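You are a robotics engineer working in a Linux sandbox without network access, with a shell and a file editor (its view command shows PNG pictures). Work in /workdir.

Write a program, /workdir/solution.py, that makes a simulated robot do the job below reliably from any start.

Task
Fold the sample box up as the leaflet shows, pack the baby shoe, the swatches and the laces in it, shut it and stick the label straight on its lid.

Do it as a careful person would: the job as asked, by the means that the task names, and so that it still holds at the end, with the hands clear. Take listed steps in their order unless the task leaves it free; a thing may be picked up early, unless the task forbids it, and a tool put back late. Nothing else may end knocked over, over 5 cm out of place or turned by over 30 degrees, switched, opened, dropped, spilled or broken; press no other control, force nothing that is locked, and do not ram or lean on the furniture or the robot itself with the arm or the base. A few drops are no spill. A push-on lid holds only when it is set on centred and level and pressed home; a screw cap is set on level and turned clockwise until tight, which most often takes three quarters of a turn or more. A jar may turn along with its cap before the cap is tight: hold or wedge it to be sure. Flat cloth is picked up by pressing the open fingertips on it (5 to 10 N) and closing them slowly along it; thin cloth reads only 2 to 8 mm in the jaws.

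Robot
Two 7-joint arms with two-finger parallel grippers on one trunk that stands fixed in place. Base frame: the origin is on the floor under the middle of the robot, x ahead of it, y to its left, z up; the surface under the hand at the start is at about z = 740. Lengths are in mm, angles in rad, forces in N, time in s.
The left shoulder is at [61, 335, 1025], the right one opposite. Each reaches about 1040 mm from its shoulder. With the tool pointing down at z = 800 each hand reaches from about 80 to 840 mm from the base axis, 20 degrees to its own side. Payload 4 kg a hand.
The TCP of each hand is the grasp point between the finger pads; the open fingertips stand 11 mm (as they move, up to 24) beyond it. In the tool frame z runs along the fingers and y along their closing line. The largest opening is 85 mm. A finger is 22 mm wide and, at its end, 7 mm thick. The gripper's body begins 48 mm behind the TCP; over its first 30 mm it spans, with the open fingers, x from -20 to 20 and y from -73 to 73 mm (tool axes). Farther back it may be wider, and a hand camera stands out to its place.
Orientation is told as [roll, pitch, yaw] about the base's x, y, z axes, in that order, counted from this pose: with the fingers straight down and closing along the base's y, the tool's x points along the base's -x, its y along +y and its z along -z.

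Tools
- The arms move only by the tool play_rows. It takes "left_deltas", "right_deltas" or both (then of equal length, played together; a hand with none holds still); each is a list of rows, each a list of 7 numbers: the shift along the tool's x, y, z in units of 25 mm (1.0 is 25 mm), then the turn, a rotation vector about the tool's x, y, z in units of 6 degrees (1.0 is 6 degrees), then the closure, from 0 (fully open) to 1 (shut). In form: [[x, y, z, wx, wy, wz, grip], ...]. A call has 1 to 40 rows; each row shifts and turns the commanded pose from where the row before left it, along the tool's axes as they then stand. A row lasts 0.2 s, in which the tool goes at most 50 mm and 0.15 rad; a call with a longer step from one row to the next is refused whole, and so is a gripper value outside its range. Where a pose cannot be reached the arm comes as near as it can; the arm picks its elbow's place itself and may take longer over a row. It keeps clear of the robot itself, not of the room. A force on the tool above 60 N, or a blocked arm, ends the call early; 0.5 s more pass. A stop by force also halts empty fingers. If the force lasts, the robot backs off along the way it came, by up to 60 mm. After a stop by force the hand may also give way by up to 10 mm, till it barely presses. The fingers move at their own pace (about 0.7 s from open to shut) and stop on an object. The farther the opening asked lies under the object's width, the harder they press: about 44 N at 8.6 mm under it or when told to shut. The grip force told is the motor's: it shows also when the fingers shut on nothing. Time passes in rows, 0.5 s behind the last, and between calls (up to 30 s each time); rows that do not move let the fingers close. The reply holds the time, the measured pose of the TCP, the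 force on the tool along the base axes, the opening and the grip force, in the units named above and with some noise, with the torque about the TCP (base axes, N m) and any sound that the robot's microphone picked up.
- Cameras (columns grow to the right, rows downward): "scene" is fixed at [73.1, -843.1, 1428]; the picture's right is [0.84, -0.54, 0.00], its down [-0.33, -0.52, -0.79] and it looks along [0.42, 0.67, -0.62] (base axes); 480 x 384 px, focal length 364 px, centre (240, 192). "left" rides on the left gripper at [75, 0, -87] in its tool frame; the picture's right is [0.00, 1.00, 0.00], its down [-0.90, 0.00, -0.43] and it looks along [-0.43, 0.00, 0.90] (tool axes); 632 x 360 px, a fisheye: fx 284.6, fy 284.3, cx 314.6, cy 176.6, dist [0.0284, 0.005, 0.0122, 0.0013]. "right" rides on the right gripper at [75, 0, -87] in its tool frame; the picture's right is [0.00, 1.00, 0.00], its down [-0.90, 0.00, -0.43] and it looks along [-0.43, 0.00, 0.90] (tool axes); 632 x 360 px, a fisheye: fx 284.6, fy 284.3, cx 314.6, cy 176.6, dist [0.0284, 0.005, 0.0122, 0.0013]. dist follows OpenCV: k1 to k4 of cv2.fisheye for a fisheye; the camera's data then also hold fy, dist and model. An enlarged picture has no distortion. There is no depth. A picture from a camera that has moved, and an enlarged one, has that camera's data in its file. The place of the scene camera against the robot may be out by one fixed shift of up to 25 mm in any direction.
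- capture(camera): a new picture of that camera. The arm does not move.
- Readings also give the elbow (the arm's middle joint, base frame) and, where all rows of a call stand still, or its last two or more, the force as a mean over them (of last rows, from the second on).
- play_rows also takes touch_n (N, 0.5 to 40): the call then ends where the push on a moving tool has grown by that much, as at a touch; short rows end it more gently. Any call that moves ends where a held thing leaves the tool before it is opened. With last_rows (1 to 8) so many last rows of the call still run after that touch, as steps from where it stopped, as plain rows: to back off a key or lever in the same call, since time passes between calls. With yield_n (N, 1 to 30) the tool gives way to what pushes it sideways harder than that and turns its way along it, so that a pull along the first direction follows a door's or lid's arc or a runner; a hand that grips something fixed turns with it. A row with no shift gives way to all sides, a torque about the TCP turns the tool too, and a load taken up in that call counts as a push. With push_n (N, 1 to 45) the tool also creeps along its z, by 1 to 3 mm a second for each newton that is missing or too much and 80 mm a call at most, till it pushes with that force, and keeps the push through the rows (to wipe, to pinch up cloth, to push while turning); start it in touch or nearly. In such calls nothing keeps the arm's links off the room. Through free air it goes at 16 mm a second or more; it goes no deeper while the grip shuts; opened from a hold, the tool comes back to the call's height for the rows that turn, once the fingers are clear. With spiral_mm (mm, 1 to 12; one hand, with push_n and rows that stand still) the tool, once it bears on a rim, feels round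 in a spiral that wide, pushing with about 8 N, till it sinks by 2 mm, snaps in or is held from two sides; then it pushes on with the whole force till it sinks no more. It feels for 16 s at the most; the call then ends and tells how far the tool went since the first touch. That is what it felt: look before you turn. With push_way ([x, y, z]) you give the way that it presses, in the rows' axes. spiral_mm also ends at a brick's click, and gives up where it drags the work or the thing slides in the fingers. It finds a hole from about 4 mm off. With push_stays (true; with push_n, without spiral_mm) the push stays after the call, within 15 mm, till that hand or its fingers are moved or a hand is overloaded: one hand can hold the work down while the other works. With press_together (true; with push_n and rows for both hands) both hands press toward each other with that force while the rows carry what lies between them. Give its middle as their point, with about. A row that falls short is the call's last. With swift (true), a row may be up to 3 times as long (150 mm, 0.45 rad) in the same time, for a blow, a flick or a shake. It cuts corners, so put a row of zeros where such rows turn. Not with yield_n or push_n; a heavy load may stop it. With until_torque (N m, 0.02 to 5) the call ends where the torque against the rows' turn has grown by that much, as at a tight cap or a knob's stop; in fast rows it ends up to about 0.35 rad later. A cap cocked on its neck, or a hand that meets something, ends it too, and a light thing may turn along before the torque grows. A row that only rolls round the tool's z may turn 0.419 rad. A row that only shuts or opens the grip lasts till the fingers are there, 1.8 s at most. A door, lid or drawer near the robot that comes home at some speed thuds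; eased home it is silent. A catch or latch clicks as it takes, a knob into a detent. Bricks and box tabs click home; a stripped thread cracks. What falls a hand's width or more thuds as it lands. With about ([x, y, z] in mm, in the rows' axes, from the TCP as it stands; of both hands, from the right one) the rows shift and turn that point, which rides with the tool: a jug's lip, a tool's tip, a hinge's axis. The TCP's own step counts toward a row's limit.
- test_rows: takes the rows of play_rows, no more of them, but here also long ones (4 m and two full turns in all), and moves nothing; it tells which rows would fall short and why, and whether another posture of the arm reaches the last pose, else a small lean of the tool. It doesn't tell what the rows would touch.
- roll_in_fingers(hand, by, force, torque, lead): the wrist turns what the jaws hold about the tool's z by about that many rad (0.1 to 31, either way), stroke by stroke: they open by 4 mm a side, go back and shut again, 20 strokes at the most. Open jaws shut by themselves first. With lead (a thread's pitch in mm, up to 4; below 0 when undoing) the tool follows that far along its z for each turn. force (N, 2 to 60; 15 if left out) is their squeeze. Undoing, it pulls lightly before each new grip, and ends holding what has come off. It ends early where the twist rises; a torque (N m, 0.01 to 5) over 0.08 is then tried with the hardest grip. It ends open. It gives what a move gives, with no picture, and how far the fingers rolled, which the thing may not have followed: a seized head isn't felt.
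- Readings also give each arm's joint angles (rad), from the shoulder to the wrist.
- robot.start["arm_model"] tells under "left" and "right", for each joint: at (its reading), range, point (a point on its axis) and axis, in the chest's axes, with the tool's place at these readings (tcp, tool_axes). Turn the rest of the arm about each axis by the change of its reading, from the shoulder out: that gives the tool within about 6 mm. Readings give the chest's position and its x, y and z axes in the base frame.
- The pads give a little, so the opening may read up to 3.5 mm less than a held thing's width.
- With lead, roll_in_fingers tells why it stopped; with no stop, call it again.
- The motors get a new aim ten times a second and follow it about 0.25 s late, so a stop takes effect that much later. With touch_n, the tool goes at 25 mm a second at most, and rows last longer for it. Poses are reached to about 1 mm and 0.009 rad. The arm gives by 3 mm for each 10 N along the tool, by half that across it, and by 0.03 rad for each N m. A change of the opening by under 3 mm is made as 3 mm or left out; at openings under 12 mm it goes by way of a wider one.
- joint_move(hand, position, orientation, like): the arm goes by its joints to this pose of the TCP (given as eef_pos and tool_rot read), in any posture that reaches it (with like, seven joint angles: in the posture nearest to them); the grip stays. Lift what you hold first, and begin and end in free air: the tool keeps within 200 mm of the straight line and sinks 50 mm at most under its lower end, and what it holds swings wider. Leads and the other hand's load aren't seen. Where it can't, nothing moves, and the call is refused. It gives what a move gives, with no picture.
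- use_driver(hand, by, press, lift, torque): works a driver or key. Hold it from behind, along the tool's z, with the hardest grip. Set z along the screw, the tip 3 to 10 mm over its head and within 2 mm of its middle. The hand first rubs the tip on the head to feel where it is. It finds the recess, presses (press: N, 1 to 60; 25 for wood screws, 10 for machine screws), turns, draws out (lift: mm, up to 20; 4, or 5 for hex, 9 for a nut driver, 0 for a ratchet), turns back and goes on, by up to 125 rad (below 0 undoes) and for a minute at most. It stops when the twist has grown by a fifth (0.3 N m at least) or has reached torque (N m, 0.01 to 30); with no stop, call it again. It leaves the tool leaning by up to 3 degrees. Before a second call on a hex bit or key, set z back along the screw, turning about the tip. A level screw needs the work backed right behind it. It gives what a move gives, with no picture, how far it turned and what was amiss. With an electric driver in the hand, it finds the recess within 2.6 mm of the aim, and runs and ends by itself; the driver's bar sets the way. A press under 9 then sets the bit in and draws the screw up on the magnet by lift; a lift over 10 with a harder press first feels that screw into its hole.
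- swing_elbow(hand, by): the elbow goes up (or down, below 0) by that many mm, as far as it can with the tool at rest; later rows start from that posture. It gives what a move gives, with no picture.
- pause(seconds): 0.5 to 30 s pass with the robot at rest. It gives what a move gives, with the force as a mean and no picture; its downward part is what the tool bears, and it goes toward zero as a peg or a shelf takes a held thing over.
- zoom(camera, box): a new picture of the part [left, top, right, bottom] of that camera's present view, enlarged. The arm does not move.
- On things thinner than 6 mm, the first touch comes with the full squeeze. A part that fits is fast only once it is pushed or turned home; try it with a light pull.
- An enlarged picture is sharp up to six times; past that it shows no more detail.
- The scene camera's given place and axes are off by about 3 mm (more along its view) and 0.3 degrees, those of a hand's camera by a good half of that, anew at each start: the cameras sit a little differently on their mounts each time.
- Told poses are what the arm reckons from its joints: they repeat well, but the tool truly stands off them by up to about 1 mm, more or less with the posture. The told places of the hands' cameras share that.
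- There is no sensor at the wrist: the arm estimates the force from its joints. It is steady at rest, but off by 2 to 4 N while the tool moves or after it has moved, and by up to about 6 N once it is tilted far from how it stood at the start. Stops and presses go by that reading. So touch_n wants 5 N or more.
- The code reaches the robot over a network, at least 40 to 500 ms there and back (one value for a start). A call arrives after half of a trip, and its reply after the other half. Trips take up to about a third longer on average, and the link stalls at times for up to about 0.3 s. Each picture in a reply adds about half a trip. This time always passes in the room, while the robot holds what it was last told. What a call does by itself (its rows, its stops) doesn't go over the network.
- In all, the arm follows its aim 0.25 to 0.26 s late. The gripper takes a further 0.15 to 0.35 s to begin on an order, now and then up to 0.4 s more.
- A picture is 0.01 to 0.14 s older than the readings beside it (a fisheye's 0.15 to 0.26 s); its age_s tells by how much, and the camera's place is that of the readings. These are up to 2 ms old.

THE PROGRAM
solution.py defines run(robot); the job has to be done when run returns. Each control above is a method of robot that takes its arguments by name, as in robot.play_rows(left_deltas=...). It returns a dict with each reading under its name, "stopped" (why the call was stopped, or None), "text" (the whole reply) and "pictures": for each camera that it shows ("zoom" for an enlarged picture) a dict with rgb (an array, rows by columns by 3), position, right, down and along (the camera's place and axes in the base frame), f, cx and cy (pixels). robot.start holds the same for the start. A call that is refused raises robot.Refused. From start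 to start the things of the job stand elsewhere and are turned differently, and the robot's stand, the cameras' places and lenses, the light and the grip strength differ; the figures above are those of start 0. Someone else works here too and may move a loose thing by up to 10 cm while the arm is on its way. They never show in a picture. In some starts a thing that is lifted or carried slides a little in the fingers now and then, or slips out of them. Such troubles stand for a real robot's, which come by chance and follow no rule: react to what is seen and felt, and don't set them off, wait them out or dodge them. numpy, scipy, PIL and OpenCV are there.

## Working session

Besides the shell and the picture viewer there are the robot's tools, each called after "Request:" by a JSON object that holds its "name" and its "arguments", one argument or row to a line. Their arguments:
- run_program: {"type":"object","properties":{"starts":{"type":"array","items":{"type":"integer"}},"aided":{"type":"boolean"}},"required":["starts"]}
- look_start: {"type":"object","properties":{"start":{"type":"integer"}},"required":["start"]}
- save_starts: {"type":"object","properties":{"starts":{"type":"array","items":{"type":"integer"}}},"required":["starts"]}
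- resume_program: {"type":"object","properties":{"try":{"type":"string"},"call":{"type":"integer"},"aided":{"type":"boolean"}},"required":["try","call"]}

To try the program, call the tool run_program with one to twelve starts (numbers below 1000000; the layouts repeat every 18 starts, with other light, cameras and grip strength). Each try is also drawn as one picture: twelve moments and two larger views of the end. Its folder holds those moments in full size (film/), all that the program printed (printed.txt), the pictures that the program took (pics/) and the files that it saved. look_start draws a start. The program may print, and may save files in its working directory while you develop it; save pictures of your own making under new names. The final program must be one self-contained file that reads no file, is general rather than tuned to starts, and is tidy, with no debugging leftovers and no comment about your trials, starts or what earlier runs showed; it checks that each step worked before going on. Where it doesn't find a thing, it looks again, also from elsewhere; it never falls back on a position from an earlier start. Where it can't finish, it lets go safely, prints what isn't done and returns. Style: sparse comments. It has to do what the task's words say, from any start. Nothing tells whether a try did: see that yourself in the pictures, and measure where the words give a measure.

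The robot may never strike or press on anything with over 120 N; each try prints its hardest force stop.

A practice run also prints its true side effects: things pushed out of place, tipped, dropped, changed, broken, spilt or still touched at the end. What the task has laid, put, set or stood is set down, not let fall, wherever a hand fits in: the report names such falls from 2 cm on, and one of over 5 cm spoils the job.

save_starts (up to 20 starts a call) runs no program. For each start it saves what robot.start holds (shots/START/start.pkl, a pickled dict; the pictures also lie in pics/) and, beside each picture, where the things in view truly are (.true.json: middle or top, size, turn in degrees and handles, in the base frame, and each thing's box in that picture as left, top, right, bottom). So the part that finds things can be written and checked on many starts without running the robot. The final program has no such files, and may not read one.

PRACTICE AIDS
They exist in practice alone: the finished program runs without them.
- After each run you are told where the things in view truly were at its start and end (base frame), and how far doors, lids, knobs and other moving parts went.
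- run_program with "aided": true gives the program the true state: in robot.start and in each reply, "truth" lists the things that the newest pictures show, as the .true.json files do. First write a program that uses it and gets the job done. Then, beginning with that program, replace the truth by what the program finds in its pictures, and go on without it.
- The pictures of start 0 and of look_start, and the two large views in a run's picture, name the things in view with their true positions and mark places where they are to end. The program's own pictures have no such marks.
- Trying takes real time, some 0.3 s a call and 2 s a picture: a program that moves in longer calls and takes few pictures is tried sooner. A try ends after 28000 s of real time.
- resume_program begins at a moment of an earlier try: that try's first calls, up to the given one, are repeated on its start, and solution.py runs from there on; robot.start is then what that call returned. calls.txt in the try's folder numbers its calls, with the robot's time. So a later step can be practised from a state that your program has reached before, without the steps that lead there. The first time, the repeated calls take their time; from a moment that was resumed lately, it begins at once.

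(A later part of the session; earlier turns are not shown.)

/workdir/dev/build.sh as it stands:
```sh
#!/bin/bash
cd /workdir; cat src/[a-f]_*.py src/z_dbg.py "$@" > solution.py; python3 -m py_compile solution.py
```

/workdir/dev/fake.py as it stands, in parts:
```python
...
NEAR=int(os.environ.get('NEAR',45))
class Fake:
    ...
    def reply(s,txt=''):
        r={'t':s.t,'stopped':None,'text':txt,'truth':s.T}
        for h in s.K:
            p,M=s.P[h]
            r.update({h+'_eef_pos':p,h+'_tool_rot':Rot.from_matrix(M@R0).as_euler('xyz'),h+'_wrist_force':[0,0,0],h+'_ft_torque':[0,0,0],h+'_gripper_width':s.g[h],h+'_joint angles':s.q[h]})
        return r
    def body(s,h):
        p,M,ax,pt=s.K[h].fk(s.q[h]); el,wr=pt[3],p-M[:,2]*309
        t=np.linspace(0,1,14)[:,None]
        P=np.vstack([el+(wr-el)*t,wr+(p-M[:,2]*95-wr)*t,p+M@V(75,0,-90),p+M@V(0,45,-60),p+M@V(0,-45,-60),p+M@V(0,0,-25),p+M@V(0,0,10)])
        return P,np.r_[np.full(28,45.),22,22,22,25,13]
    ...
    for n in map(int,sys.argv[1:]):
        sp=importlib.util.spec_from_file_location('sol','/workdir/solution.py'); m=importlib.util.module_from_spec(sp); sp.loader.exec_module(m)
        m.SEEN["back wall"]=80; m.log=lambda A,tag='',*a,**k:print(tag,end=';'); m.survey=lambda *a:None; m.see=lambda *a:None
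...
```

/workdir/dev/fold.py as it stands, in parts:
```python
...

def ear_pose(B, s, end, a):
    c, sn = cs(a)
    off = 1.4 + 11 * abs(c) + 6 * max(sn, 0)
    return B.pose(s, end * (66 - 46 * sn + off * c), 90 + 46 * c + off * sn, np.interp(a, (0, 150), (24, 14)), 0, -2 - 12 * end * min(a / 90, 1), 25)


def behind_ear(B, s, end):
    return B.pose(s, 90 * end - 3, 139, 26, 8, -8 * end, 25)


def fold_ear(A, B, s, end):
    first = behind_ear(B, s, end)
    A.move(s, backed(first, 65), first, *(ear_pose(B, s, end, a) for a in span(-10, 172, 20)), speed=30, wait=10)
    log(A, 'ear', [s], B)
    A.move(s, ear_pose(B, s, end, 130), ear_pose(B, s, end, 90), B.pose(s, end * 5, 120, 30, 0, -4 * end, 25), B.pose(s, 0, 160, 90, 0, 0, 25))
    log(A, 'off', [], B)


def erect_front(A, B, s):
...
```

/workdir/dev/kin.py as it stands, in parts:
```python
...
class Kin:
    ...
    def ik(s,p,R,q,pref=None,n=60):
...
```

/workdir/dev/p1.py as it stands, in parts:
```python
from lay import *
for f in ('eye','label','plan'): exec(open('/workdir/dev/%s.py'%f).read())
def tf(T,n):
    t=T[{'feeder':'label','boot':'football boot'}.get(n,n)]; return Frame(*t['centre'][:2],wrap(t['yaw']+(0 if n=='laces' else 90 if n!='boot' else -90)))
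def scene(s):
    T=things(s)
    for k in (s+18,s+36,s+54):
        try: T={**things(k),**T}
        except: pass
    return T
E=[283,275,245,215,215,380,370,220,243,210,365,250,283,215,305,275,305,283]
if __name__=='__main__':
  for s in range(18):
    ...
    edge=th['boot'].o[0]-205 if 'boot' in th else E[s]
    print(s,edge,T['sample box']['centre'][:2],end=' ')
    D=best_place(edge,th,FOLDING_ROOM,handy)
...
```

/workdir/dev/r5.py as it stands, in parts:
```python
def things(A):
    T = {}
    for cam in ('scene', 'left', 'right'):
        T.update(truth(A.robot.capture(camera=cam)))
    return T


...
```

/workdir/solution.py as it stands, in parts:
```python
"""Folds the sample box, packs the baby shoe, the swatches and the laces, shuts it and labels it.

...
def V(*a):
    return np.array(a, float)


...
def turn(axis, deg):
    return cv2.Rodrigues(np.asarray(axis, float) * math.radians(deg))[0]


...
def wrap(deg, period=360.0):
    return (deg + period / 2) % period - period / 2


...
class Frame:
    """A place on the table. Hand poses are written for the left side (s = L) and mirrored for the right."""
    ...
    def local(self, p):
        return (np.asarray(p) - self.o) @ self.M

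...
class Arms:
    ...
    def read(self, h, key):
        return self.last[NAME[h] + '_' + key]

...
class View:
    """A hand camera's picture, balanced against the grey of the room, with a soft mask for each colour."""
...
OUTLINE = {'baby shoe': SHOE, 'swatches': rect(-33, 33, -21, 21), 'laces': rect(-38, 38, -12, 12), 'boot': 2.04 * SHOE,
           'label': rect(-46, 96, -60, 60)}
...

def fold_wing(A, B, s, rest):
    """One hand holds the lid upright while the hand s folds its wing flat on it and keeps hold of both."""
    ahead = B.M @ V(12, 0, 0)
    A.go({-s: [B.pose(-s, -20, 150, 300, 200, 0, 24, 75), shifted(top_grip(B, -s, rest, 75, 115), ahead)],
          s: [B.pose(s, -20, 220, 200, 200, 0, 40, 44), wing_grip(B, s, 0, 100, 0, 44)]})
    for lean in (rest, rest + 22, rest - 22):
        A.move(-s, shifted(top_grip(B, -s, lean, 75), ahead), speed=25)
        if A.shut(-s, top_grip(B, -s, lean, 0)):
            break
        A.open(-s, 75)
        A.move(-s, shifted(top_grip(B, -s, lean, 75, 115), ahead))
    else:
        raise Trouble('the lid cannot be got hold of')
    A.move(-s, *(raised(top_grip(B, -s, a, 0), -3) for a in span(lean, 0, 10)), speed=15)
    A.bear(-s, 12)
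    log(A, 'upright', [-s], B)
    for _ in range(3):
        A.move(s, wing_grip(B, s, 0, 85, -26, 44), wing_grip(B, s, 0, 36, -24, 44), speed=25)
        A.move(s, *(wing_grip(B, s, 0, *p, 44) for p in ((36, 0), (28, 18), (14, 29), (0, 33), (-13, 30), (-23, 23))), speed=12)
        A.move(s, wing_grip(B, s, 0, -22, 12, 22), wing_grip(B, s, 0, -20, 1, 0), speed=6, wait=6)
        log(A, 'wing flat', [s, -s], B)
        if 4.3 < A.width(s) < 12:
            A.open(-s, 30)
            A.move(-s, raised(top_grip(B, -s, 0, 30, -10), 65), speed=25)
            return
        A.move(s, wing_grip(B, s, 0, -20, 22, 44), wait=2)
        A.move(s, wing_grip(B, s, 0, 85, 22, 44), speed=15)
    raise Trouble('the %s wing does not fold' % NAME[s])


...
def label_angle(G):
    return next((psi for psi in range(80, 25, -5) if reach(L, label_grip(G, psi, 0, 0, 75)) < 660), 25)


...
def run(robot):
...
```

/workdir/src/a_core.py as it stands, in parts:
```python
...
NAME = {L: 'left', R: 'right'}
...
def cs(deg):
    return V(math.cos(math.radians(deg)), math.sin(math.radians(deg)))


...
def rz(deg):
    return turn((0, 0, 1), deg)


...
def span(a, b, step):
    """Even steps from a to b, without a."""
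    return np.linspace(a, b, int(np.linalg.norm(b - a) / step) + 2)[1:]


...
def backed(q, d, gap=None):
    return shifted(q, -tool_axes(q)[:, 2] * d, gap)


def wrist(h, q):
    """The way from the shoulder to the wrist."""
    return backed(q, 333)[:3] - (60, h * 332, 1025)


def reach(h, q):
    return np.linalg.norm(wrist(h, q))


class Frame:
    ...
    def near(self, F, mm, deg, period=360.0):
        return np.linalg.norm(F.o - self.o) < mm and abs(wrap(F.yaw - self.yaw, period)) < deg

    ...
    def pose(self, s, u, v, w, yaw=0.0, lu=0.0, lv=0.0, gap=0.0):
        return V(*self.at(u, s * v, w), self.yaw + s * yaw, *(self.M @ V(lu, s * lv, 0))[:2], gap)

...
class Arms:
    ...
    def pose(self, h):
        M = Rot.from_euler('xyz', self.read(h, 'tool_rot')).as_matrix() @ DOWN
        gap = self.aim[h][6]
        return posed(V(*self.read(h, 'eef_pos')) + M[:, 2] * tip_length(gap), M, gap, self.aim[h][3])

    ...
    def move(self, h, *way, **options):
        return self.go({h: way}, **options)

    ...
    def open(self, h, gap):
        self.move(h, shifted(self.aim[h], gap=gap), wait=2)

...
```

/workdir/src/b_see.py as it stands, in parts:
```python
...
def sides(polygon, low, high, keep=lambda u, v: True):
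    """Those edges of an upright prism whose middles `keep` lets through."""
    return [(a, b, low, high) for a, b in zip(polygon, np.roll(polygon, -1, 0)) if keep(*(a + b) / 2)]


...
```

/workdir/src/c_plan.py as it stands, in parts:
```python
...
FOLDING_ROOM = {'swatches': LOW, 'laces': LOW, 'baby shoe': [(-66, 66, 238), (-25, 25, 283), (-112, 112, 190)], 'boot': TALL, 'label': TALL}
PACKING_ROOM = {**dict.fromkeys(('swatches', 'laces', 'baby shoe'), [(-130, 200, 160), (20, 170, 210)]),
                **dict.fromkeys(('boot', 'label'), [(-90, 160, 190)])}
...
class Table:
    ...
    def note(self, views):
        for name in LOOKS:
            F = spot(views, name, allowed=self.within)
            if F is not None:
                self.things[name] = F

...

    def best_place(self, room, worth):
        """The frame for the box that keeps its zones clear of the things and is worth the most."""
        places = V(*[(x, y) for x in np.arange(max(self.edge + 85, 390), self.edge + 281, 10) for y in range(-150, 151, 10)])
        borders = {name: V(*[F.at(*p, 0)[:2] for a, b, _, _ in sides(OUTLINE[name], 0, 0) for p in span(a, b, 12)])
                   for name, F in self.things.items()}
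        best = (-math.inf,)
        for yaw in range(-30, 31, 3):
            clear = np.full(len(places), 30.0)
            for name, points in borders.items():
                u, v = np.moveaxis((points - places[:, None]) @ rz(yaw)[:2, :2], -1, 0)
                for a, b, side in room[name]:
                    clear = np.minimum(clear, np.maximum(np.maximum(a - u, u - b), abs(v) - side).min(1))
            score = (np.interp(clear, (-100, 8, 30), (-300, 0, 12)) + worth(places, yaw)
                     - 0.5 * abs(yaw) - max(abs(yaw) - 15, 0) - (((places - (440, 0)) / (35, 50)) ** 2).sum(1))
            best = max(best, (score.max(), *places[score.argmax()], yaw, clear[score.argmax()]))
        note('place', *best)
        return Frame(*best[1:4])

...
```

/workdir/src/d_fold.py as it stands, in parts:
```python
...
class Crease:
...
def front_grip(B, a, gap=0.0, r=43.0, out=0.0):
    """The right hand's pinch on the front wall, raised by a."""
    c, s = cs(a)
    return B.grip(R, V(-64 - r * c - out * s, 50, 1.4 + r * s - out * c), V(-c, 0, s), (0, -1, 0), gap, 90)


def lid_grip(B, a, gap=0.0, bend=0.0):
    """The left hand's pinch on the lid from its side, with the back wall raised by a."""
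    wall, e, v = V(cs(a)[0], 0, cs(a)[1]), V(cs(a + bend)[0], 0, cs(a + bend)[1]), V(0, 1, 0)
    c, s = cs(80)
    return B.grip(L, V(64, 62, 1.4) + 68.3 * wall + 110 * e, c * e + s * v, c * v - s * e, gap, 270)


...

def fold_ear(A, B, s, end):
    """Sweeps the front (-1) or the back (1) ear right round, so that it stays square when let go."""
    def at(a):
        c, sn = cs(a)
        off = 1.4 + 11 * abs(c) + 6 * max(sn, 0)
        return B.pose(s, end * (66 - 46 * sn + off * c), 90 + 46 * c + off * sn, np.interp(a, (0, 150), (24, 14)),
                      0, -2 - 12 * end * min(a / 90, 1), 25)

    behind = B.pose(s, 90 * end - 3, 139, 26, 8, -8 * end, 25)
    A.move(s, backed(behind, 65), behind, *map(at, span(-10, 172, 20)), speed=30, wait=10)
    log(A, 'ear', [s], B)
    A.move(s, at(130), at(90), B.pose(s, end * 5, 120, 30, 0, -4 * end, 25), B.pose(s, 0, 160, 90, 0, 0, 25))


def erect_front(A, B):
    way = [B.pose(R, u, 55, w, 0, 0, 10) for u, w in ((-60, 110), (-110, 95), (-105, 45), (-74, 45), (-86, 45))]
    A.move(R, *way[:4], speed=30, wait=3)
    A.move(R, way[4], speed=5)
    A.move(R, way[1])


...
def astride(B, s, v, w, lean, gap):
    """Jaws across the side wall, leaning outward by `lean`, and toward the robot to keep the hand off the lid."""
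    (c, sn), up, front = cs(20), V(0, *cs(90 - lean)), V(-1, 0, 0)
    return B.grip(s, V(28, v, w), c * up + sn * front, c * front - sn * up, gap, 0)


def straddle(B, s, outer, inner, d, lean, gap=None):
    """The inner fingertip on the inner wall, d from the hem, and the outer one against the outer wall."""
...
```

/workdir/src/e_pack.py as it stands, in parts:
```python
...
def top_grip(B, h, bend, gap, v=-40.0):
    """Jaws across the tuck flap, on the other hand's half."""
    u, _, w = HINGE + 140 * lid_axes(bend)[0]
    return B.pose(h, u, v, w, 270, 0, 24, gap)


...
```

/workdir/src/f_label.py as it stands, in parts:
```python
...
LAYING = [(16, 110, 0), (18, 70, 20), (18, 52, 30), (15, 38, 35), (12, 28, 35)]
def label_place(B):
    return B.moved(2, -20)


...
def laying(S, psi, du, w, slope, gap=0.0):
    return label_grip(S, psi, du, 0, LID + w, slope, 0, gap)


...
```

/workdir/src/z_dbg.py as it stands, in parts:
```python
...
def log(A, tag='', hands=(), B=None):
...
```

```bash
cd /workdir; cat > dev/dry.py <<'EOF'
"""Kinematic dry run of solution.py with mocked vision. usage: dry.py start..."""
import sys,importlib.util,inspect,os
sys.path.insert(0,'/workdir/dev')
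from fake import *
import p1
from multiprocessing import Pool
H={'baby shoe':44,'swatches':17,'laces':18,'boot':70,'label':75}
BOOT={1:(483,-408),2:(433,-458),3:(433,-408),4:(433,-458),6:(583,-458),7:(433,-508),9:(433,-358),10:(583,-408),11:(483,-508),12:(483,-358),13:(433,-558),15:(483,-458),16:(483,-408)}
def hand(p,M,g):
    tip=p+M[:,2]*np.interp(g,[0,21,42,64,85],[23.8,23.5,21.6,17.6,10.8]); P=[]
    for s,x,y in ((0,11,g/2+6.5),(15,11,g/2+13),(33,13,g/2+20),(51,15,g/2+32),(70,18,(g/2+32+62+g*.15)/2),(90,20,62+g*.15),(130,32,32),(200,32,32),(270,32,32),(333,32,32)):
        P+=[(a*x,b*y,-s) for a in(-1,0,1) for b in(-1,1)]
    P+=[(x,y,-s) for x in(58,92,-58) for y in(-20,20) for s in(96,139)]
    return tip+np.array(P)@M.T
def one(n):
    sp=importlib.util.spec_from_file_location('sol','/workdir/solution.py'); m=importlib.util.module_from_spec(sp); sp.loader.exec_module(m)
    T=p1.scene(n); th={}
    for k in ('baby shoe','swatches','laces','boot','feeder'):
        try: F=p1.tf(T,k); th['label' if k=='feeder' else k]=m.Frame(*F.o[:2],F.yaw)
        except KeyError: th[k]=m.Frame(*BOOT[n],0)
    b=T['sample box']; B0=m.Frame(*b['centre'][:2],wrap(b['yaw']+90))
    msgs={}; gone=set()
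    def where():
        fs=[f for f in inspect.stack() if f.filename.endswith('solution.py') and f.function not in('go','move','travel','open','shut','press','<genexpr>','bear')]
        return '%s:%d'%(fs[0].function,fs[0].lineno)
    def say(kind,val,extra=''):
        k=(where(),kind)
        if k not in msgs or val<msgs[k][0]: msgs[k]=(val,extra)
    class F2(Fake):
        def play_rows(s,**kw):
            hs=[h for h in s.K if kw.get(h+'_deltas')]; N=len(kw[hs[0]+'_deltas']); w=where()
            for i in range(N):
                for h in hs:
                    p,M=s.P[h]; r=V(*kw[h+'_deltas'][i])
                    assert np.linalg.norm(r[:3])<=2.0 and np.linalg.norm(r[3:6])*math.radians(6)<=0.15 and 0<=r[6]<=1,r
                    p=p+M@r[:3]*25; M=M@turn(r[3:6],6); s.g[h]=85*(1-r[6]); s.P[h]=(p,M)
                    s.q[h],e,a=s.K[h].ik(p,M,s.q[h],1,15)
                    if e+a*3>3: say(h[0]+' short',-round(e+a*3),str(np.degrees(s.q[h]).astype(int).tolist()))
                    P=hand(p,M,s.g[h])
                    for k,F in th.items():
                        if k in gone or (w.startswith('pick') and k==state['name']): continue
                        o=m.OUTLINE[k]; q=F.local(P)
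                        for lo,hi,top in ([(o.min(0),o.max(0),H[k])] if not(k=='label' and w.startswith('fetch')) else [((-14,-60),(96,60),75)]):
                            d=np.maximum(np.maximum(lo-q[:,:2],q[:,:2]-hi).max(1),q[:,2]-top).min()
                            if d<6: say(h[0]+' hits '+k,round(d))
                    if P[18:,2].min()<745: say(h[0]+' table',round(P[18:,2].min()-740))
                (P,r),(Q,u)=s.body('left'),s.body('right')
                d=np.linalg.norm(P[:,None]-Q[None],axis=-1)-r[:,None]-u[None]
                if d.min()<NEAR: say('near',int(d.min()),str(tuple(map(int,np.unravel_index(d.argmin(),d.shape)))))
            s.t+=N*0.2+0.7; s.n+=1
            return s.reply('heard: click, click')
    state={'name':None}
    m.out=lambda s:None; m.log=lambda *a,**k:None; m.trace=lambda A:None; places=[]
    m.note=lambda *a: places.append(np.round(a[2:]).astype(int).tolist()) if a[0]=='place' else None
    m.Arms.look=lambda A,*h:[m.View.__new__(m.View) for _ in h]
    class VV:
        def __init__(s,*a): s.hand=a[1] if a else 1
        def remount(s,m): pass
    m.View=VV; m.Arms.look=lambda A,*hs:[VV(0,h) for h in hs]
    m.spot_blank=lambda v:B0; m.edge_marks=lambda *a:[range(200)]; m.fit_mounts=lambda *a:{1:0,-1:0}; m.fit_edges=lambda v,F,*a:(F,0)
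    m.table_edge=lambda *a:th['boot'].o[0]-205; m.spot=lambda v,name,*a,**k:th[name]; m.spot_shape=lambda v,F,*a:F
    m.Arms.holds=lambda A,h:A.aim[h][6]==0; m.Arms.bear=lambda *a:None
    def width(A,h):
        f=inspect.stack()[1].function
        return {'baby shoe':33,'swatches':66,'laces':76}[state['name']] if f in('pick','stow') else 6 if f=='fold_wing' else A.read(h,'gripper_width')
    m.Arms.width=width
    def share(v,c,*a): return 0 if c=='card' or state['name'] not in gone else 1
    m.share=share
    pack0,pick0=m.pack,m.pick
    def pack(A,t,B,name): state['name']=name; return pack0(A,t,B,name)
    def pick(A,t,name): r=pick0(A,t,name); gone.add(name); return r
    m.pack,m.pick=pack,pick
    f=F2(n); f.n=0; m.run(f)
    return '== %d t%.0f calls %d %s psi %d\n'%(n,f.t,f.n,places,m.label_angle(th['label']))+''.join('   %s %s %s %s\n'%(*k,*v) for k,v in msgs.items())
if __name__=='__main__':
    with Pool(2) as p:
        for r in p.imap(one,[int(a) for a in sys.argv[1:]]): print(r,end='',flush=True)
EOF
cd dev; time NEAR=15 OMP_NUM_THREADS=1 python3 dry.py 12 8 10 7
```

```text
multiprocessing.pool.RemoteTraceback: 
"""
Traceback (most recent call last):
  File "/workdir/dev/dry.py", line 73, in one
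    f=F2(n); f.n=0; m.run(f)
                    ~~~~~^^^
  File "/workdir/solution.py", line 1259, in run
    B = fold_box(A, table)
  File "/workdir/solution.py", line 924, in fold_box
    B = table.survey(A)
  File "/workdir/solution.py", line 595, in survey
    views += outlook(A, i)
             ~~~~~~~^^^^^^
  File "/workdir/solution.py", line 563, in outlook
    A.travel({h: V(x, h * y, z, h * yaw, 0, 0, 85) for h in NAME}, 290)
    ~~~~~~~~^^^^^^^^^^^^^^^^^^^^^^^^^^^^^^^^^^^^^^^^^^^^^^^^^^^^^^^^^^^
  File "/workdir/solution.py", line 268, in travel
    self.go({h: [at_least(self.aim[h], w), at_least(q, w), q] for h, q in goals.items()}, 45, 8.4)
    ~~~~~~~^^^^^^^^^^^^^^^^^^^^^^^^^^^^^^^^^^^^^^^^^^^^^^^^^^^^^^^^^^^^^^^^^^^^^^^^^^^^^^^^^^^^^^^
  File "/workdir/solution.py", line 229, in go
    self.last = self.robot.play_rows(**{NAME[h] + '_deltas': [x[0] for x in r[i:i + 40]] for h, r in rows.items()}, **options)
                ~~~~~~~~~~~~~~~~~~~~^^^^^^^^^^^^^^^^^^^^^^^^^^^^^^^^^^^^^^^^^^^^^^^^^^^^^^^^^^^^^^^^^^^^^^^^^^^^^^^^^^^^^^^^^^
  File "/workdir/dev/dry.py", line 35, in play_rows
    assert np.linalg.norm(r[:3])<=2.0 and np.linalg.norm(r[3:6])*math.radians(6)<=0.15 and 0<=r[6]<=1,r
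           ^^^^^^^^^^^^^^^^^^^^^^^^^^^^^^^^^^^^^^^^^^^^^^^^^^^^^^^^^^^^^^^^^^^^^^^^^^^^^^^^^^^^^^^^^^
AssertionError: [ 1.91199786e-03  6.37243623e-20 -9.55997656e-01  0.00000000e+00
  0.00000000e+00  0.00000000e+00 -1.17647059e-03]
"""

The above exception was the direct cause of the following exception:

Traceback (most recent call last):
  File "/workdir/dev/dry.py", line 77, in <module>
    for r in p.imap(one,[int(a) for a in sys.argv[1:]]): print(r,end='',flush=True)
             ~~~~~~^^^^^^^^^^^^^^^^^^^^^^^^^^^^^^^^^^^^
AssertionError: [ 1.91199786e-03  6.37243623e-20 -9.55997656e-01  0.00000000e+00
  0.00000000e+00  0.00000000e+00 -1.17647059e-03]

real	0m0.825s
user	0m0.552s
sys	0m0.177s
```

```bash
cd /workdir; sed -i "s/else A.read(h,'gripper_width')/else min(85,A.read(h,'gripper_width'))/" dev/dry.py; cd dev; time NEAR=15 OMP_NUM_THREADS=1 python3 dry.py 12 8 10 7
```

```text
== 12 t494 calls 198 [[450, 20, 6, 30], [430, 50, -3, 30]] psi 80
   stow:1001 near 14 (32, 29)
== 8 t493 calls 198 [[410, 10, 12, 18], [410, 10, 0, 30]] psi 80
   fold_ear:801 l short -22 [-10, 39, -37, 145, -4, -13, 155]
   roll_side:856 l short -111 [-50, 47, -42, 145, 26, -30, 158]
   roll_side:857 l short -117 [-41, 49, -38, 145, 25, -38, 155]
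   roll_side:859 l short -80 [-19, 49, -39, 145, 10, -48, 149]
== 10 t494 calls 198 [[463, 60, -15, 9], [513, 110, -12, 22]] psi 45
   roll_side:856 r short -56 [-26, 47, -41, 145, 5, -41, 155]
   roll_side:857 r short -51 [-24, 48, -41, 145, 5, -42, 154]
   stow:1001 near 14 (32, 29)
== 7 t495 calls 198 [[460, -60, 9, 30], [460, -60, -9, 30]] psi 60
   pick:973 r hits boot 5 
   pick:974 r hits boot 0 
real	0m18.310s
user	0m35.212s
sys	0m0.127s
```

```bash
cd /workdir; python3 - <<'EOF'
s=open('src/c_plan.py').read()
a=s.index('    def best_place(')
s=s[:a]+'''    def best_place(self, room, poses, near=None):
        """The frame for the box that best keeps its zones clear of the things and the hand poses within reach."""
        places = V(*[(x, y, 0) for x in np.arange(max(self.edge + 85, 390), self.edge + 281, 10) for y in range(-150, 151, 10)])
        borders = {name: V(*[F.at(*p, 0) for a, b, _, _ in sides(OUTLINE[name], 0, 0) for p in span(a, b, 12)])
                   for name, F in self.things.items()}
        cost = (((places[:, :2] - (440, 0)) / (50, 60)) ** 2).sum(1)
        if near is not None:
            cost += np.linalg.norm((places - near.o)[:, :2], axis=1) / 15
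        best = (math.inf,)
        for yaw in range(-30, 31, 3):
            clear = np.full(len(places), 30.0)
            for name, points in borders.items():
                u, v, _ = np.moveaxis((points - places[:, None]) @ rz(yaw), -1, 0)
                for a, b, side in room[name]:
                    clear = np.minimum(clear, np.maximum(np.maximum(a - u, u - b), abs(v) - side).min(1))
            arm = np.linalg.norm(V(*[wrist(h, q) for h, q in poses(Frame(0, 0, yaw))])[:, None] + places, axis=-1)
            total = (cost + 0.4 * abs(yaw) + np.interp(clear, (-100, 6, 30), (300, 0, -12))
                     + np.interp(arm.min(0), (100, 262, 285), (400, 10, 0)) + np.interp(arm.max(0), (660, 700, 900), (0, 15, 400)))
            i = total.argmin()
            best = min(best, (total[i], *places[i, :2], yaw, clear[i], arm[:, i].min(), arm[:, i].max()))
        note('place', *best)
        return Frame(*best[1:4])

    def folding_place(self):
        def poses(B):
            return [(L, lid_grip(B, 88, 0, -50)), (R, front_grip(B, 76))] + [
                (s, q) for s in NAME for q in (astride(B, s, 205, 72, 42, 40), straddle(B, s, 80, 138, 45, 48), ear_pose(B, s, -1, 0))]

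        return self.best_place(FOLDING_ROOM, poses)

    def packing_place(self, near):
        psi = label_angle(self.things['label'])

        def poses(B):
            return [(L, laying(label_place(B), psi, *p)) for p in LAYING] + [(h, top_grip(B, h, -24, 75)) for h in NAME]

        return self.best_place(PACKING_ROOM, poses, near)
'''
open('src/c_plan.py','w').write(s)
s=open('src/d_fold.py').read()
a=s.index('def fold_ear('); b=s.index('def erect_front')
s=s[:a]+'''def ear_pose(B, s, end, a):
    """The fingertip behind the front (-1) or the back (1) ear, turned in by a."""
    c, sn = cs(a)
    off = 1.4 + 11 * abs(c) + 6 * max(sn, 0)
    return B.pose(s, end * (66 - 46 * sn + off * c), 90 + 46 * c + off * sn, np.interp(a, (0, 150), (24, 14)),
                  0, -2 - 12 * end * min(a / 90, 1), 25)


def fold_ear(A, B, s, end):
    """Sweeps an ear right round, so that it springs back no farther than square."""
    behind = B.pose(s, 90 * end - 3, 139, 26, 8, -8 * end, 25)
    A.move(s, backed(behind, 65), behind, *(ear_pose(B, s, end, a) for a in span(-10, 172, 20)), speed=30, wait=10)
    log(A, 'ear', [s], B)
    A.move(s, ear_pose(B, s, end, 130), ear_pose(B, s, end, 90), B.pose(s, end * 5, 120, 30, 0, -4 * end, 25),
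           B.pose(s, 0, 160, 90, 0, 0, 25))


'''+s[b:]
open('src/d_fold.py','w').write(s)
EOF
dev/build.sh; cd dev; time NEAR=12 OMP_NUM_THREADS=1 python3 dry.py $(seq 0 17)
```

```text
== 0 t495 calls 198 [[460, -130, 0, 15, 300, 613], [460, -130, 9, 28, 298, 651]] psi 75
   shut_box:1129 l short -36 [2, 78, -16, 145, -131, 99, 113]
   shut_box:1135 l short -56 [-3, 68, -15, 145, -129, 88, 101]
   stick_label:1236 l short -28 [1, 59, 0, 145, -116, 86, 77]
== 1 t494 calls 198 [[480, 30, 9, -4, 285, 578], [480, 30, 0, 29, 357, 641]] psi 80
   lift_side:832 r hits swatches 6 
   peel:686 r hits swatches 5 
   lean_lid:926 l hits label 6 
== 2 t496 calls 198 [[460, -10, 0, 3, 314, 611], [460, 10, 0, 30, 337, 616]] psi 80
== 3 t495 calls 198 [[410, -60, 0, -1, 264, 560], [390, -20, -18, 12, 375, 601]] psi 80
   peel:686 r hits boot 2 
   pick:974 r short -30 [18, 12, 8, 145, -5, 20, 65]
   pick:982 r short -57 [14, 18, 4, 145, -7, 12, 66]
   pick:983 r short -84 [10, 26, 0, 145, -7, 2, 66]
   pick:984 r short -78 [11, 24, 1, 145, -7, 4, 65]
   pick:986 r short -56 [12, 18, 3, 145, -4, 12, 63]
   steady:1018 r short -27 [-35, 50, -56, 145, 4, -19, 155]
   steady:1019 r short -35 [-33, 52, -52, 145, 8, -22, 154]
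   pack:1025 r short -19 [-38, 46, -60, 145, 7, -14, 149]
   shut_box:1137 r short -85 [-29, 29, -15, 145, -92, 37, 1]
   stick_label:1221 r short -66 [-32, 23, -18, 145, -83, 38, -11]
== 4 t495 calls 198 [[440, -10, 3, 6, 278, 572], [440, -10, 0, 30, 317, 599]] psi 80
== 5 t497 calls 198 [[463, -10, 0, 15, 317, 614], [463, -10, 0, 30, 339, 618]] psi 80
   pick:974 l hits label 3 
   pick:982 l hits label -2 
   pick:983 l hits label -19 
   pick:984 l hits label 1 
== 6 t496 calls 198 [[463, 10, 0, 30, 317, 616], [473, 10, -3, 30, 287, 626]] psi 65
   pick:983 r hits boot -1 
== 7 t494 calls 198 [[490, -80, 3, 26, 323, 618], [490, -40, -3, 30, 284, 660]] psi 60
   pick:982 r hits boot 5 
   pick:983 r hits boot 0 
== 8 t493 calls 198 [[550, -50, 18, 23, 281, 572], [500, -20, 0, 30, 374, 654]] psi 80
   stick_label:1236 l hits label 5 
== 9 t495 calls 198 [[440, 30, 0, 27, 294, 596], [460, 60, 0, 29, 344, 637]] psi 80
   pick:983 l short -3 [-1, 33, -2, 145, 40, 2, 127]
== 10 t496 calls 198 [[563, 90, 12, -7, 356, 652], [493, 120, -15, 21, 290, 656]] psi 45
   lift_side:832 r hits baby shoe 2 
   peel:686 r hits baby shoe 3 
   lift_side:832 l hits laces -1 
   peel:686 l hits laces -2 
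   peel:694 l hits laces 3 
== 11 t499 calls 198 [[540, -70, 6, 22, 352, 647], [490, -50, 0, 30, 366, 658]] psi 80
   find_box:786 r short -48 [-172, -28, -175, 90, -1, 60, 175]
   fold_ear:809 r short -267 [-175, -40, -175, 108, -14, 12, 175]
   fold_ear:811 r short -244 [-175, -38, -175, 112, -11, 10, 175]
   erect_front:817 r short -125 [-175, -33, -175, 99, -18, 48, 175]
   erect_front:818 r short -101 [-165, -35, -175, 108, -15, 35, 175]
   erect_front:819 r short -83 [-164, -31, -175, 110, -15, 37, 175]
   lift_side:832 r short -63 [-175, -30, -175, 91, 0, 57, 175]
   peel:686 r short -42 [-175, -46, -175, 94, 1, 38, 175]
   peel:694 r short -73 [-175, -40, -175, 93, 0, 46, 175]
   lift_side:834 r short -182 [-175, -40, -175, 94, -26, 52, 175]
   lift_side:835 r short -162 [-175, -43, -175, 96, -27, 45, 175]
   lift_side:838 r short -138 [-175, -42, -175, 95, -24, 46, 175]
   lift_side:839 r short -91 [-175, -36, -175, 91, -9, 51, 175]
   roll_side:865 r short -391 [-175, -39, -175, 113, -66, 44, 175]
   roll_side:866 r short -383 [-175, -39, -175, 113, -67, 44, 175]
   roll_side:868 r short -253 [-175, -46, -158, 109, -85, 64, 175]
   roll_side:870 r short -139 [-170, -36, -175, 111, -8, 11, 175]
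   fold_side:904 r short -4 [-159, -30, -169, 86, -5, 63, 175]
   stow:1000 r short -18 [-175, -23, -175, 105, -1, 51, 175]
   pack:1025 r short -221 [-175, -35, -175, 115, -58, 50, 175]
   steady:1018 r short -230 [-175, -38, -175, 115, -61, 48, 175]
   steady:1019 r short -240 [-175, -40, -175, 116, -63, 46, 175]
   stow:1000 near 9 (30, 27)
   stow:1002 near -16 (30, 31)
   stow:1008 near -18 (30, 31)
   stow:1010 near -13 (30, 31)
   stow:1011 near -15 (30, 31)
   pack:1025 near -20 (30, 29)
   fold_wing:1071 r short -51 [-175, -65, -131, 81, -84, 117, -27]
   fold_wing:1085 r short -46 [-175, -65, -131, 79, -86, 117, -30]
   fold_wing:1086 r short -5 [-175, -61, -138, 83, -85, 110, -31]
   shut_box:1114 r short -21 [-175, -62, -133, 89, -82, 115, -24]
   shut_box:1115 r short -15 [-175, -60, -132, 89, -80, 113, -17]
   lay_label:1207 l hits label 4 
== 12 t494 calls 198 [[450, 10, 3, 21, 288, 584], [430, 50, -3, 30, 331, 601]] psi 80
== 13 t494 calls 198 [[440, -130, 0, 12, 283, 594], [440, -120, 0, 30, 334, 652]] psi 80
   fetch_label:1184 l short -10 [-41, 81, -29, 52, -29, 117, 42]
== 14 t496 calls 198 [[503, 30, 12, 30, 287, 580], [503, 30, 0, 30, 379, 660]] psi 80
   pick:982 r hits boot 1 
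   pick:983 r hits boot -8 
== 15 t496 calls 198 [[500, 10, 0, 10, 354, 652], [500, 10, 0, 30, 375, 650]] psi 80
== 16 t494 calls 198 [[440, 100, 0, 30, 295, 610], [400, 120, 0, 30, 284, 622]] psi 75
== 17 t496 calls 198 [[430, -80, 0, 8, 284, 580], [430, -80, 0, 30, 314, 623]] psi 80
   pick:982 r hits boot 5 
   pick:983 r hits boot -2 
real	1m32.421s
user	2m55.507s
sys	0m0.532s
```

```bash
cd /workdir; for n in 926 1129 1135 1137 1184 1207 1221 1236; do sed -n ${n}p solution.py; done
```

```text
    A.move(L, *(lid_grip(B, 88, 0, b) for b in (-20, -35, -50)), speed=20, wait=8)
    A.move(L, backed(A.aim[L], 70), speed=12)
        A.go({R: [on_lid(B, 90, 100)], L: [B.pose(L, -20, 250, 200, 240, 0, 60, 18)]})
        A.travel({R: B.pose(R, -20, 170, 110, 270, 0, 45, 85)}, 160)
    A.move(L, backed(P(90, 18), 50), backed(P(0, 18), 50))
        A.move(L, laying(T, psi, *p), speed=speed)
        A.travel({R: watch_pose(B)}, 160)
    A.move(L, backed(A.aim[L], 100), B.pose(L, -20, 280, 220, 240, 0, 45, 18))
```

```bash
cd /workdir; ls; wc -l src/*.py dev/*.py dev/build.sh; cat dev/build.sh; cat src/a_core.py
```

```text
__pycache__
dev
pics
runs
shots
solution.py
src
start0
tmp
   303 src/a_core.py
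   245 src/b_see.py
   109 src/c_plan.py
   294 src/d_fold.py
   192 src/e_pack.py
   140 src/f_label.py
    65 src/z_dbg.py
    25 dev/aid.py
   122 dev/base.py
    34 dev/cam.py
   205 dev/core.py
    65 dev/dbg.py
    77 dev/dry.py
    30 dev/e1.py
    31 dev/e10.py
    78 dev/e11.py
    62 dev/e12.py
    48 dev/e13.py
    56 dev/e14.py
    46 dev/e15.py
    53 dev/e16.py
    23 dev/e17.py
    56 dev/e2.py
    32 dev/e3.py
    90 dev/e4.py
    94 dev/e5.py
    44 dev/e6.py
    30 dev/e7.py
    19 dev/e8.py
    17 dev/e9.py
   205 dev/eye.py
   152 dev/eye_old.py
    51 dev/fake.py
     9 dev/fk2.py
    19 dev/fk3.py
   180 dev/fold.py
    31 dev/kin.py
    38 dev/label.py
    21 dev/land.py
    31 dev/lay.py
    15 dev/mont.py
    79 dev/ops.py
    24 dev/p1.py
    92 dev/pack.py
    37 dev/plan.py
    23 dev/r1.py
    83 dev/r2.py
    80 dev/r3.py
    64 dev/r4.py
   147 dev/r5.py
    65 dev/r6.py
    39 dev/r7.py
    23 dev/tools.py
    38 dev/v1.py
    25 dev/v2.py
    40 dev/v3.py
    33 dev/v4.py
    15 dev/v5.py
    24 dev/v6.py
    13 dev/v7.py
     2 dev/build.sh
  4383 total
#!/bin/bash
cd /workdir; cat src/[a-f]_*.py src/z_dbg.py "$@" > solution.py; python3 -m py_compile solution.py
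"""Folds the sample box, packs the baby shoe, the swatches and the laces, shuts it and labels it.

Lengths are in mm, angles in degrees and forces in N. In the frame of the box, u points from the front wall to
the lid's hinge, v to the left and w up from the table.
"""
import math
import re

import cv2
import numpy as np
from scipy.optimize import least_squares
from scipy.spatial.transform import Rotation as Rot

TABLE = 740.0
CARD = 2.8
LID = 68.6
L, R = 1, -1
NAME = {L: 'left', R: 'right'}
DOWN = np.diag([-1.0, 1.0, -1.0])


class Trouble(Exception):
    pass


# ---------------------------------------------------------------- geometry
def V(*a):
    return np.array(a, float)


def unit(v):
    return np.asarray(v, float) / np.linalg.norm(v)


def cs(deg):
    return V(math.cos(math.radians(deg)), math.sin(math.radians(deg)))


def turn(axis, deg):
    return cv2.Rodrigues(np.asarray(axis, float) * math.radians(deg))[0]


def rz(deg):
    return turn((0, 0, 1), deg)


def rotvec(M):
    return np.degrees(Rot.from_matrix(M).as_rotvec())


def wrap(deg, period=360.0):
    return (deg + period / 2) % period - period / 2


def span(a, b, step):
    """Even steps from a to b, without a."""
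    return np.linspace(a, b, int(np.linalg.norm(b - a) / step) + 2)[1:]


def rect(u0, u1, v0, v1):
    return V((u0, v0), (u1, v0), (u1, v1), (u0, v1))


def mirrored(half):
    return V(*[(u, -v) for u, v in half], *half[::-1])


# A hand pose is [x, y, z, yaw, lean_x, lean_y, gap]: the point between the fingertips, the turn about the tool's
# axis, the way the wrist leans from the vertical, and the opening.
def tcp(q):
    M = tool_axes(q)
    return q[:3] - M[:, 2] * tip_length(q[6]), M


def tip_length(gap):
    return float(np.interp(gap, [0, 21, 42, 64, 85], [23.8, 23.5, 21.6, 17.6, 10.8]))


def tool_axes(q):
    return turn((-q[5], q[4], 0), 1) @ rz(q[3]) @ DOWN


def posed(tip, M, gap, near):
    """The hand pose with the tool axes M, its yaw counted nearest to `near`."""
    up = -M[:, 2]
    side = np.hypot(*up[:2])
    lean = up[:2] / max(side, 1e-9) * math.degrees(math.atan2(side, up[2]))
    flat = turn((-lean[1], lean[0], 0), -1) @ M @ DOWN
    return V(*tip, near + wrap(math.degrees(math.atan2(flat[1, 0], flat[0, 0])) - near), *lean, gap)


def shifted(q, d=(0, 0, 0), gap=None):
    q = q.copy()
    q[:3] += d
    if gap is not None:
        q[6] = gap
    return q


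def raised(q, dz, gap=None):
    return shifted(q, (0, 0, dz), gap)


def at_least(q, w):
    return raised(q, max(0, TABLE + w - q[2]))


def backed(q, d, gap=None):
    return shifted(q, -tool_axes(q)[:, 2] * d, gap)


def wrist(h, q):
    """The way from the shoulder to the wrist."""
    return backed(q, 333)[:3] - (60, h * 332, 1025)


def reach(h, q):
    return np.linalg.norm(wrist(h, q))


class Frame:
    """A place on the table. Hand poses are written for the left side (s = L) and mirrored for the right."""

    def __init__(self, x, y, yaw):
        self.o, self.yaw, self.M = V(x, y, TABLE), yaw, rz(yaw)

    def at(self, *p):
        return self.o + self.M @ V(*p)

    def local(self, p):
        return (np.asarray(p) - self.o) @ self.M

    def moved(self, du, dv, yaw=0.0):
        return Frame(*self.at(du, dv, 0)[:2], self.yaw + yaw)

    def toward(self, F, share):
        return Frame(*(self.o + (F.o - self.o) * share)[:2], self.yaw + (F.yaw - self.yaw) * share)

    def near(self, F, mm, deg, period=360.0):
        return np.linalg.norm(F.o - self.o) < mm and abs(wrap(F.yaw - self.yaw, period)) < deg

    def tilted(self, lift, pitch):
        """The same frame lifted, with its far end raised about the front crease."""
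        F = self.moved(0, 0)
        F.M = self.M @ turn((0, -1, 0), pitch)
        F.o = self.at(-64, 0, lift) + F.M @ V(64, 0, 0)
        return F

    def pose(self, s, u, v, w, yaw=0.0, lu=0.0, lv=0.0, gap=0.0):
        return V(*self.at(u, s * v, w), self.yaw + s * yaw, *(self.M @ V(lu, s * lv, 0))[:2], gap)

    def grip(self, s, tip, up, camera, gap, yaw):
        """The hand pose with the wrist toward `up` and the camera on the side `camera`."""
        m = V(1, s, 1)
        z, x = -self.M @ (unit(up) * m), self.M @ (unit(camera) * m)
        return posed(self.at(*(tip * m)), np.column_stack([x, np.cross(z, x), z]), gap, self.yaw + s * yaw)


BASE = Frame(0, 0, 0)


# ---------------------------------------------------------------- arms
class Arms:
    def __init__(self, robot):
        self.robot, self.last = robot, robot.start
        self.mount = dict.fromkeys(NAME, np.zeros(6))
        self.clicks = 0
        self.aim = {}
        for h in NAME:
            roll = math.degrees(self.read(h, 'joint angles')[6])
            self.aim[h] = V(0, 0, 0, h * (150 - roll), 0, 0, self.width(h) if self.width(h) > 4 else 0)
            self.settle(h)

    def read(self, h, key):
        return self.last[NAME[h] + '_' + key]

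    def force(self, h):
        return V(*self.read(h, 'wrist_force'))

    def width(self, h):
        return min(85.0, self.read(h, 'gripper_width'))

    def holds(self, h):
        return self.aim[h][6] == 0 and self.width(h) > 1.5

    def pose(self, h):
        M = Rot.from_euler('xyz', self.read(h, 'tool_rot')).as_matrix() @ DOWN
        gap = self.aim[h][6]
        return posed(V(*self.read(h, 'eef_pos')) + M[:, 2] * tip_length(gap), M, gap, self.aim[h][3])

    def settle(self, h):
        self.aim[h] = self.pose(h)

    @staticmethod
    def steps(a, b, speed, spin):
        n = 1
        while True:
            ends = [tcp(a + (b - a) * i / n) for i in range(n + 1)]
            need = max(max(np.linalg.norm(q - p) / speed, np.linalg.norm(rotvec(M.T @ N)) / spin)
                       for (p, M), (q, N) in zip(ends, ends[1:]))
            if need <= 1.001 and abs(b[3] - a[3]) < 90 * n:
                return n
            n = max(n + 1, math.ceil(n * need - 0.01))

    def rows(self, h, way, counts):
        """Each row with the pose at which it ends."""
        q, out = self.aim[h], []
        p, M = tcp(q)
        for goal, n in zip(way, counts):
            for i in range(1, n + 1):
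                mid = q + (goal - q) * i / n
                p1, M1 = tcp(mid)
                row = [*(p1 - p) @ M / 25, *rotvec(M.T @ M1) / 6, 1 - goal[6] / 85]
                out.append(([float(x) for x in row], mid))
                p, M = p1, M1
            q = goal
        return out

    def go(self, ways, speed=40.0, spin=8.0, wait=0, abreast=False, **options):
        """Moves the hands through their poses at `speed` mm and `spin` degrees a row; False after a touch or a loss."""
        counts = {h: [self.steps(a, b, speed, spin) for a, b in zip([self.aim[h], *way], way)] for h, way in ways.items()}
        if abreast:
            counts = dict.fromkeys(ways, np.max(list(counts.values()), 0))
        rows = {h: self.rows(h, way, counts[h]) for h, way in ways.items()}
        n = max(map(len, rows.values())) + wait
        for r in rows.values():
            r += [([0.0] * 6 + r[-1][0][6:], r[-1][1])] * (n - len(r))
        for i in range(0, n, 40):
            self.last = self.robot.play_rows(**{NAME[h] + '_deltas': [x[0] for x in r[i:i + 40]] for h, r in rows.items()}, **options)
            self.clicks += ' '.join(re.findall('heard:.*', self.last['text'])).count('click')
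            trace(self)
            if self.last['stopped']:
                return self.recover(rows, i, options)
            for h, r in rows.items():
                self.aim[h] = r[min(n, i + 40) - 1][1]
                if NAME[h] + ' hand out of reach' in self.last['text']:
                    self.settle(h)
        return True

    def recover(self, rows, first, options):
        """Takes up the poses after a stop, and goes on where nothing was hit or lost."""
        why = self.last['stopped']
        row = re.search(r'row (\d+)', why)
        done = first + (int(row.group(1)) - 1 if row else 0)
        rest = {h: [self.aim[h]] for h in NAME}
        for h, r in rows.items():
            rest[h] = [x[1] for x in r[done:]]
            self.aim[h] = shifted(self.aim[h], gap=85 * (1 - r[done][0][6]))
            self.aim[h][3] = r[done][1][3]
        for h in NAME:
            self.settle(h)
        if 'left the tool' in why:
            h = L if 'left hand' in why else R
            if self.aim[h][6] == 0 and not self.holds(h):
                return False
            for h, r in rows.items():
                rest[h] = [shifted(q, gap=85 * (1 - x[0][6])) for q, x in zip(rest[h], r[done:])]
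            return self.go(rest, 46, 8.5, **options)
        if 'as was asked' in why:
            return False
        raise Trouble(why)

    def move(self, h, *way, **options):
        return self.go({h: way}, **options)

    def travel(self, goals, w):
        """Up, across at the height w or more, and down to the goals in free air."""
        self.go({h: [at_least(self.aim[h], w), at_least(q, w), q] for h, q in goals.items()}, 45, 8.4)
        for h in goals:
            self.settle(h)

    def open(self, h, gap):
        self.move(h, shifted(self.aim[h], gap=gap), wait=2)

    def shut(self, h, q):
        self.move(h, shifted(q, gap=0), wait=3)
        return self.holds(h)

    def bear(self, h, n):
        """Lowers or lifts the hand till it bears down with the force n."""
        for _ in range(3):
            more = n - self.force(h)[2]
            if abs(more) < 3:
                break
            self.move(h, raised(self.aim[h], -np.clip(0.5 * more, -10, 8)), speed=5)

    def press(self, h, q, n, sideways=(0, 0, 0)):
        self.move(h, q, pushing(h, q, V(*sideways) + (0, 0, -n)), speed=7)

    def pause(self, seconds):
        self.last = self.robot.pause(seconds=seconds)

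    def look(self, *hands):
        self.pause(0.5)
        return [View(seen(self.robot.capture(camera=NAME[h]))['pictures'][NAME[h]], h, self.mount[h]) for h in hands]


def pushing(h, q, force):
    """The aim at which the springy arm holds its fingertip at q with that force."""
    r, z = V(q[0] - 60, q[1] - h * 330, 0) / 1000, V(0, 0, 1)
    side = np.cross(z, r)
    give = np.diag([0.7, 0.7, 0.3 + 1.05 * r @ r]) + 0.9 * np.outer(side, side) + 0.48 * (np.outer(r, z) + np.outer(z, r))
    return shifted(q, give @ np.asarray(force, float))
```

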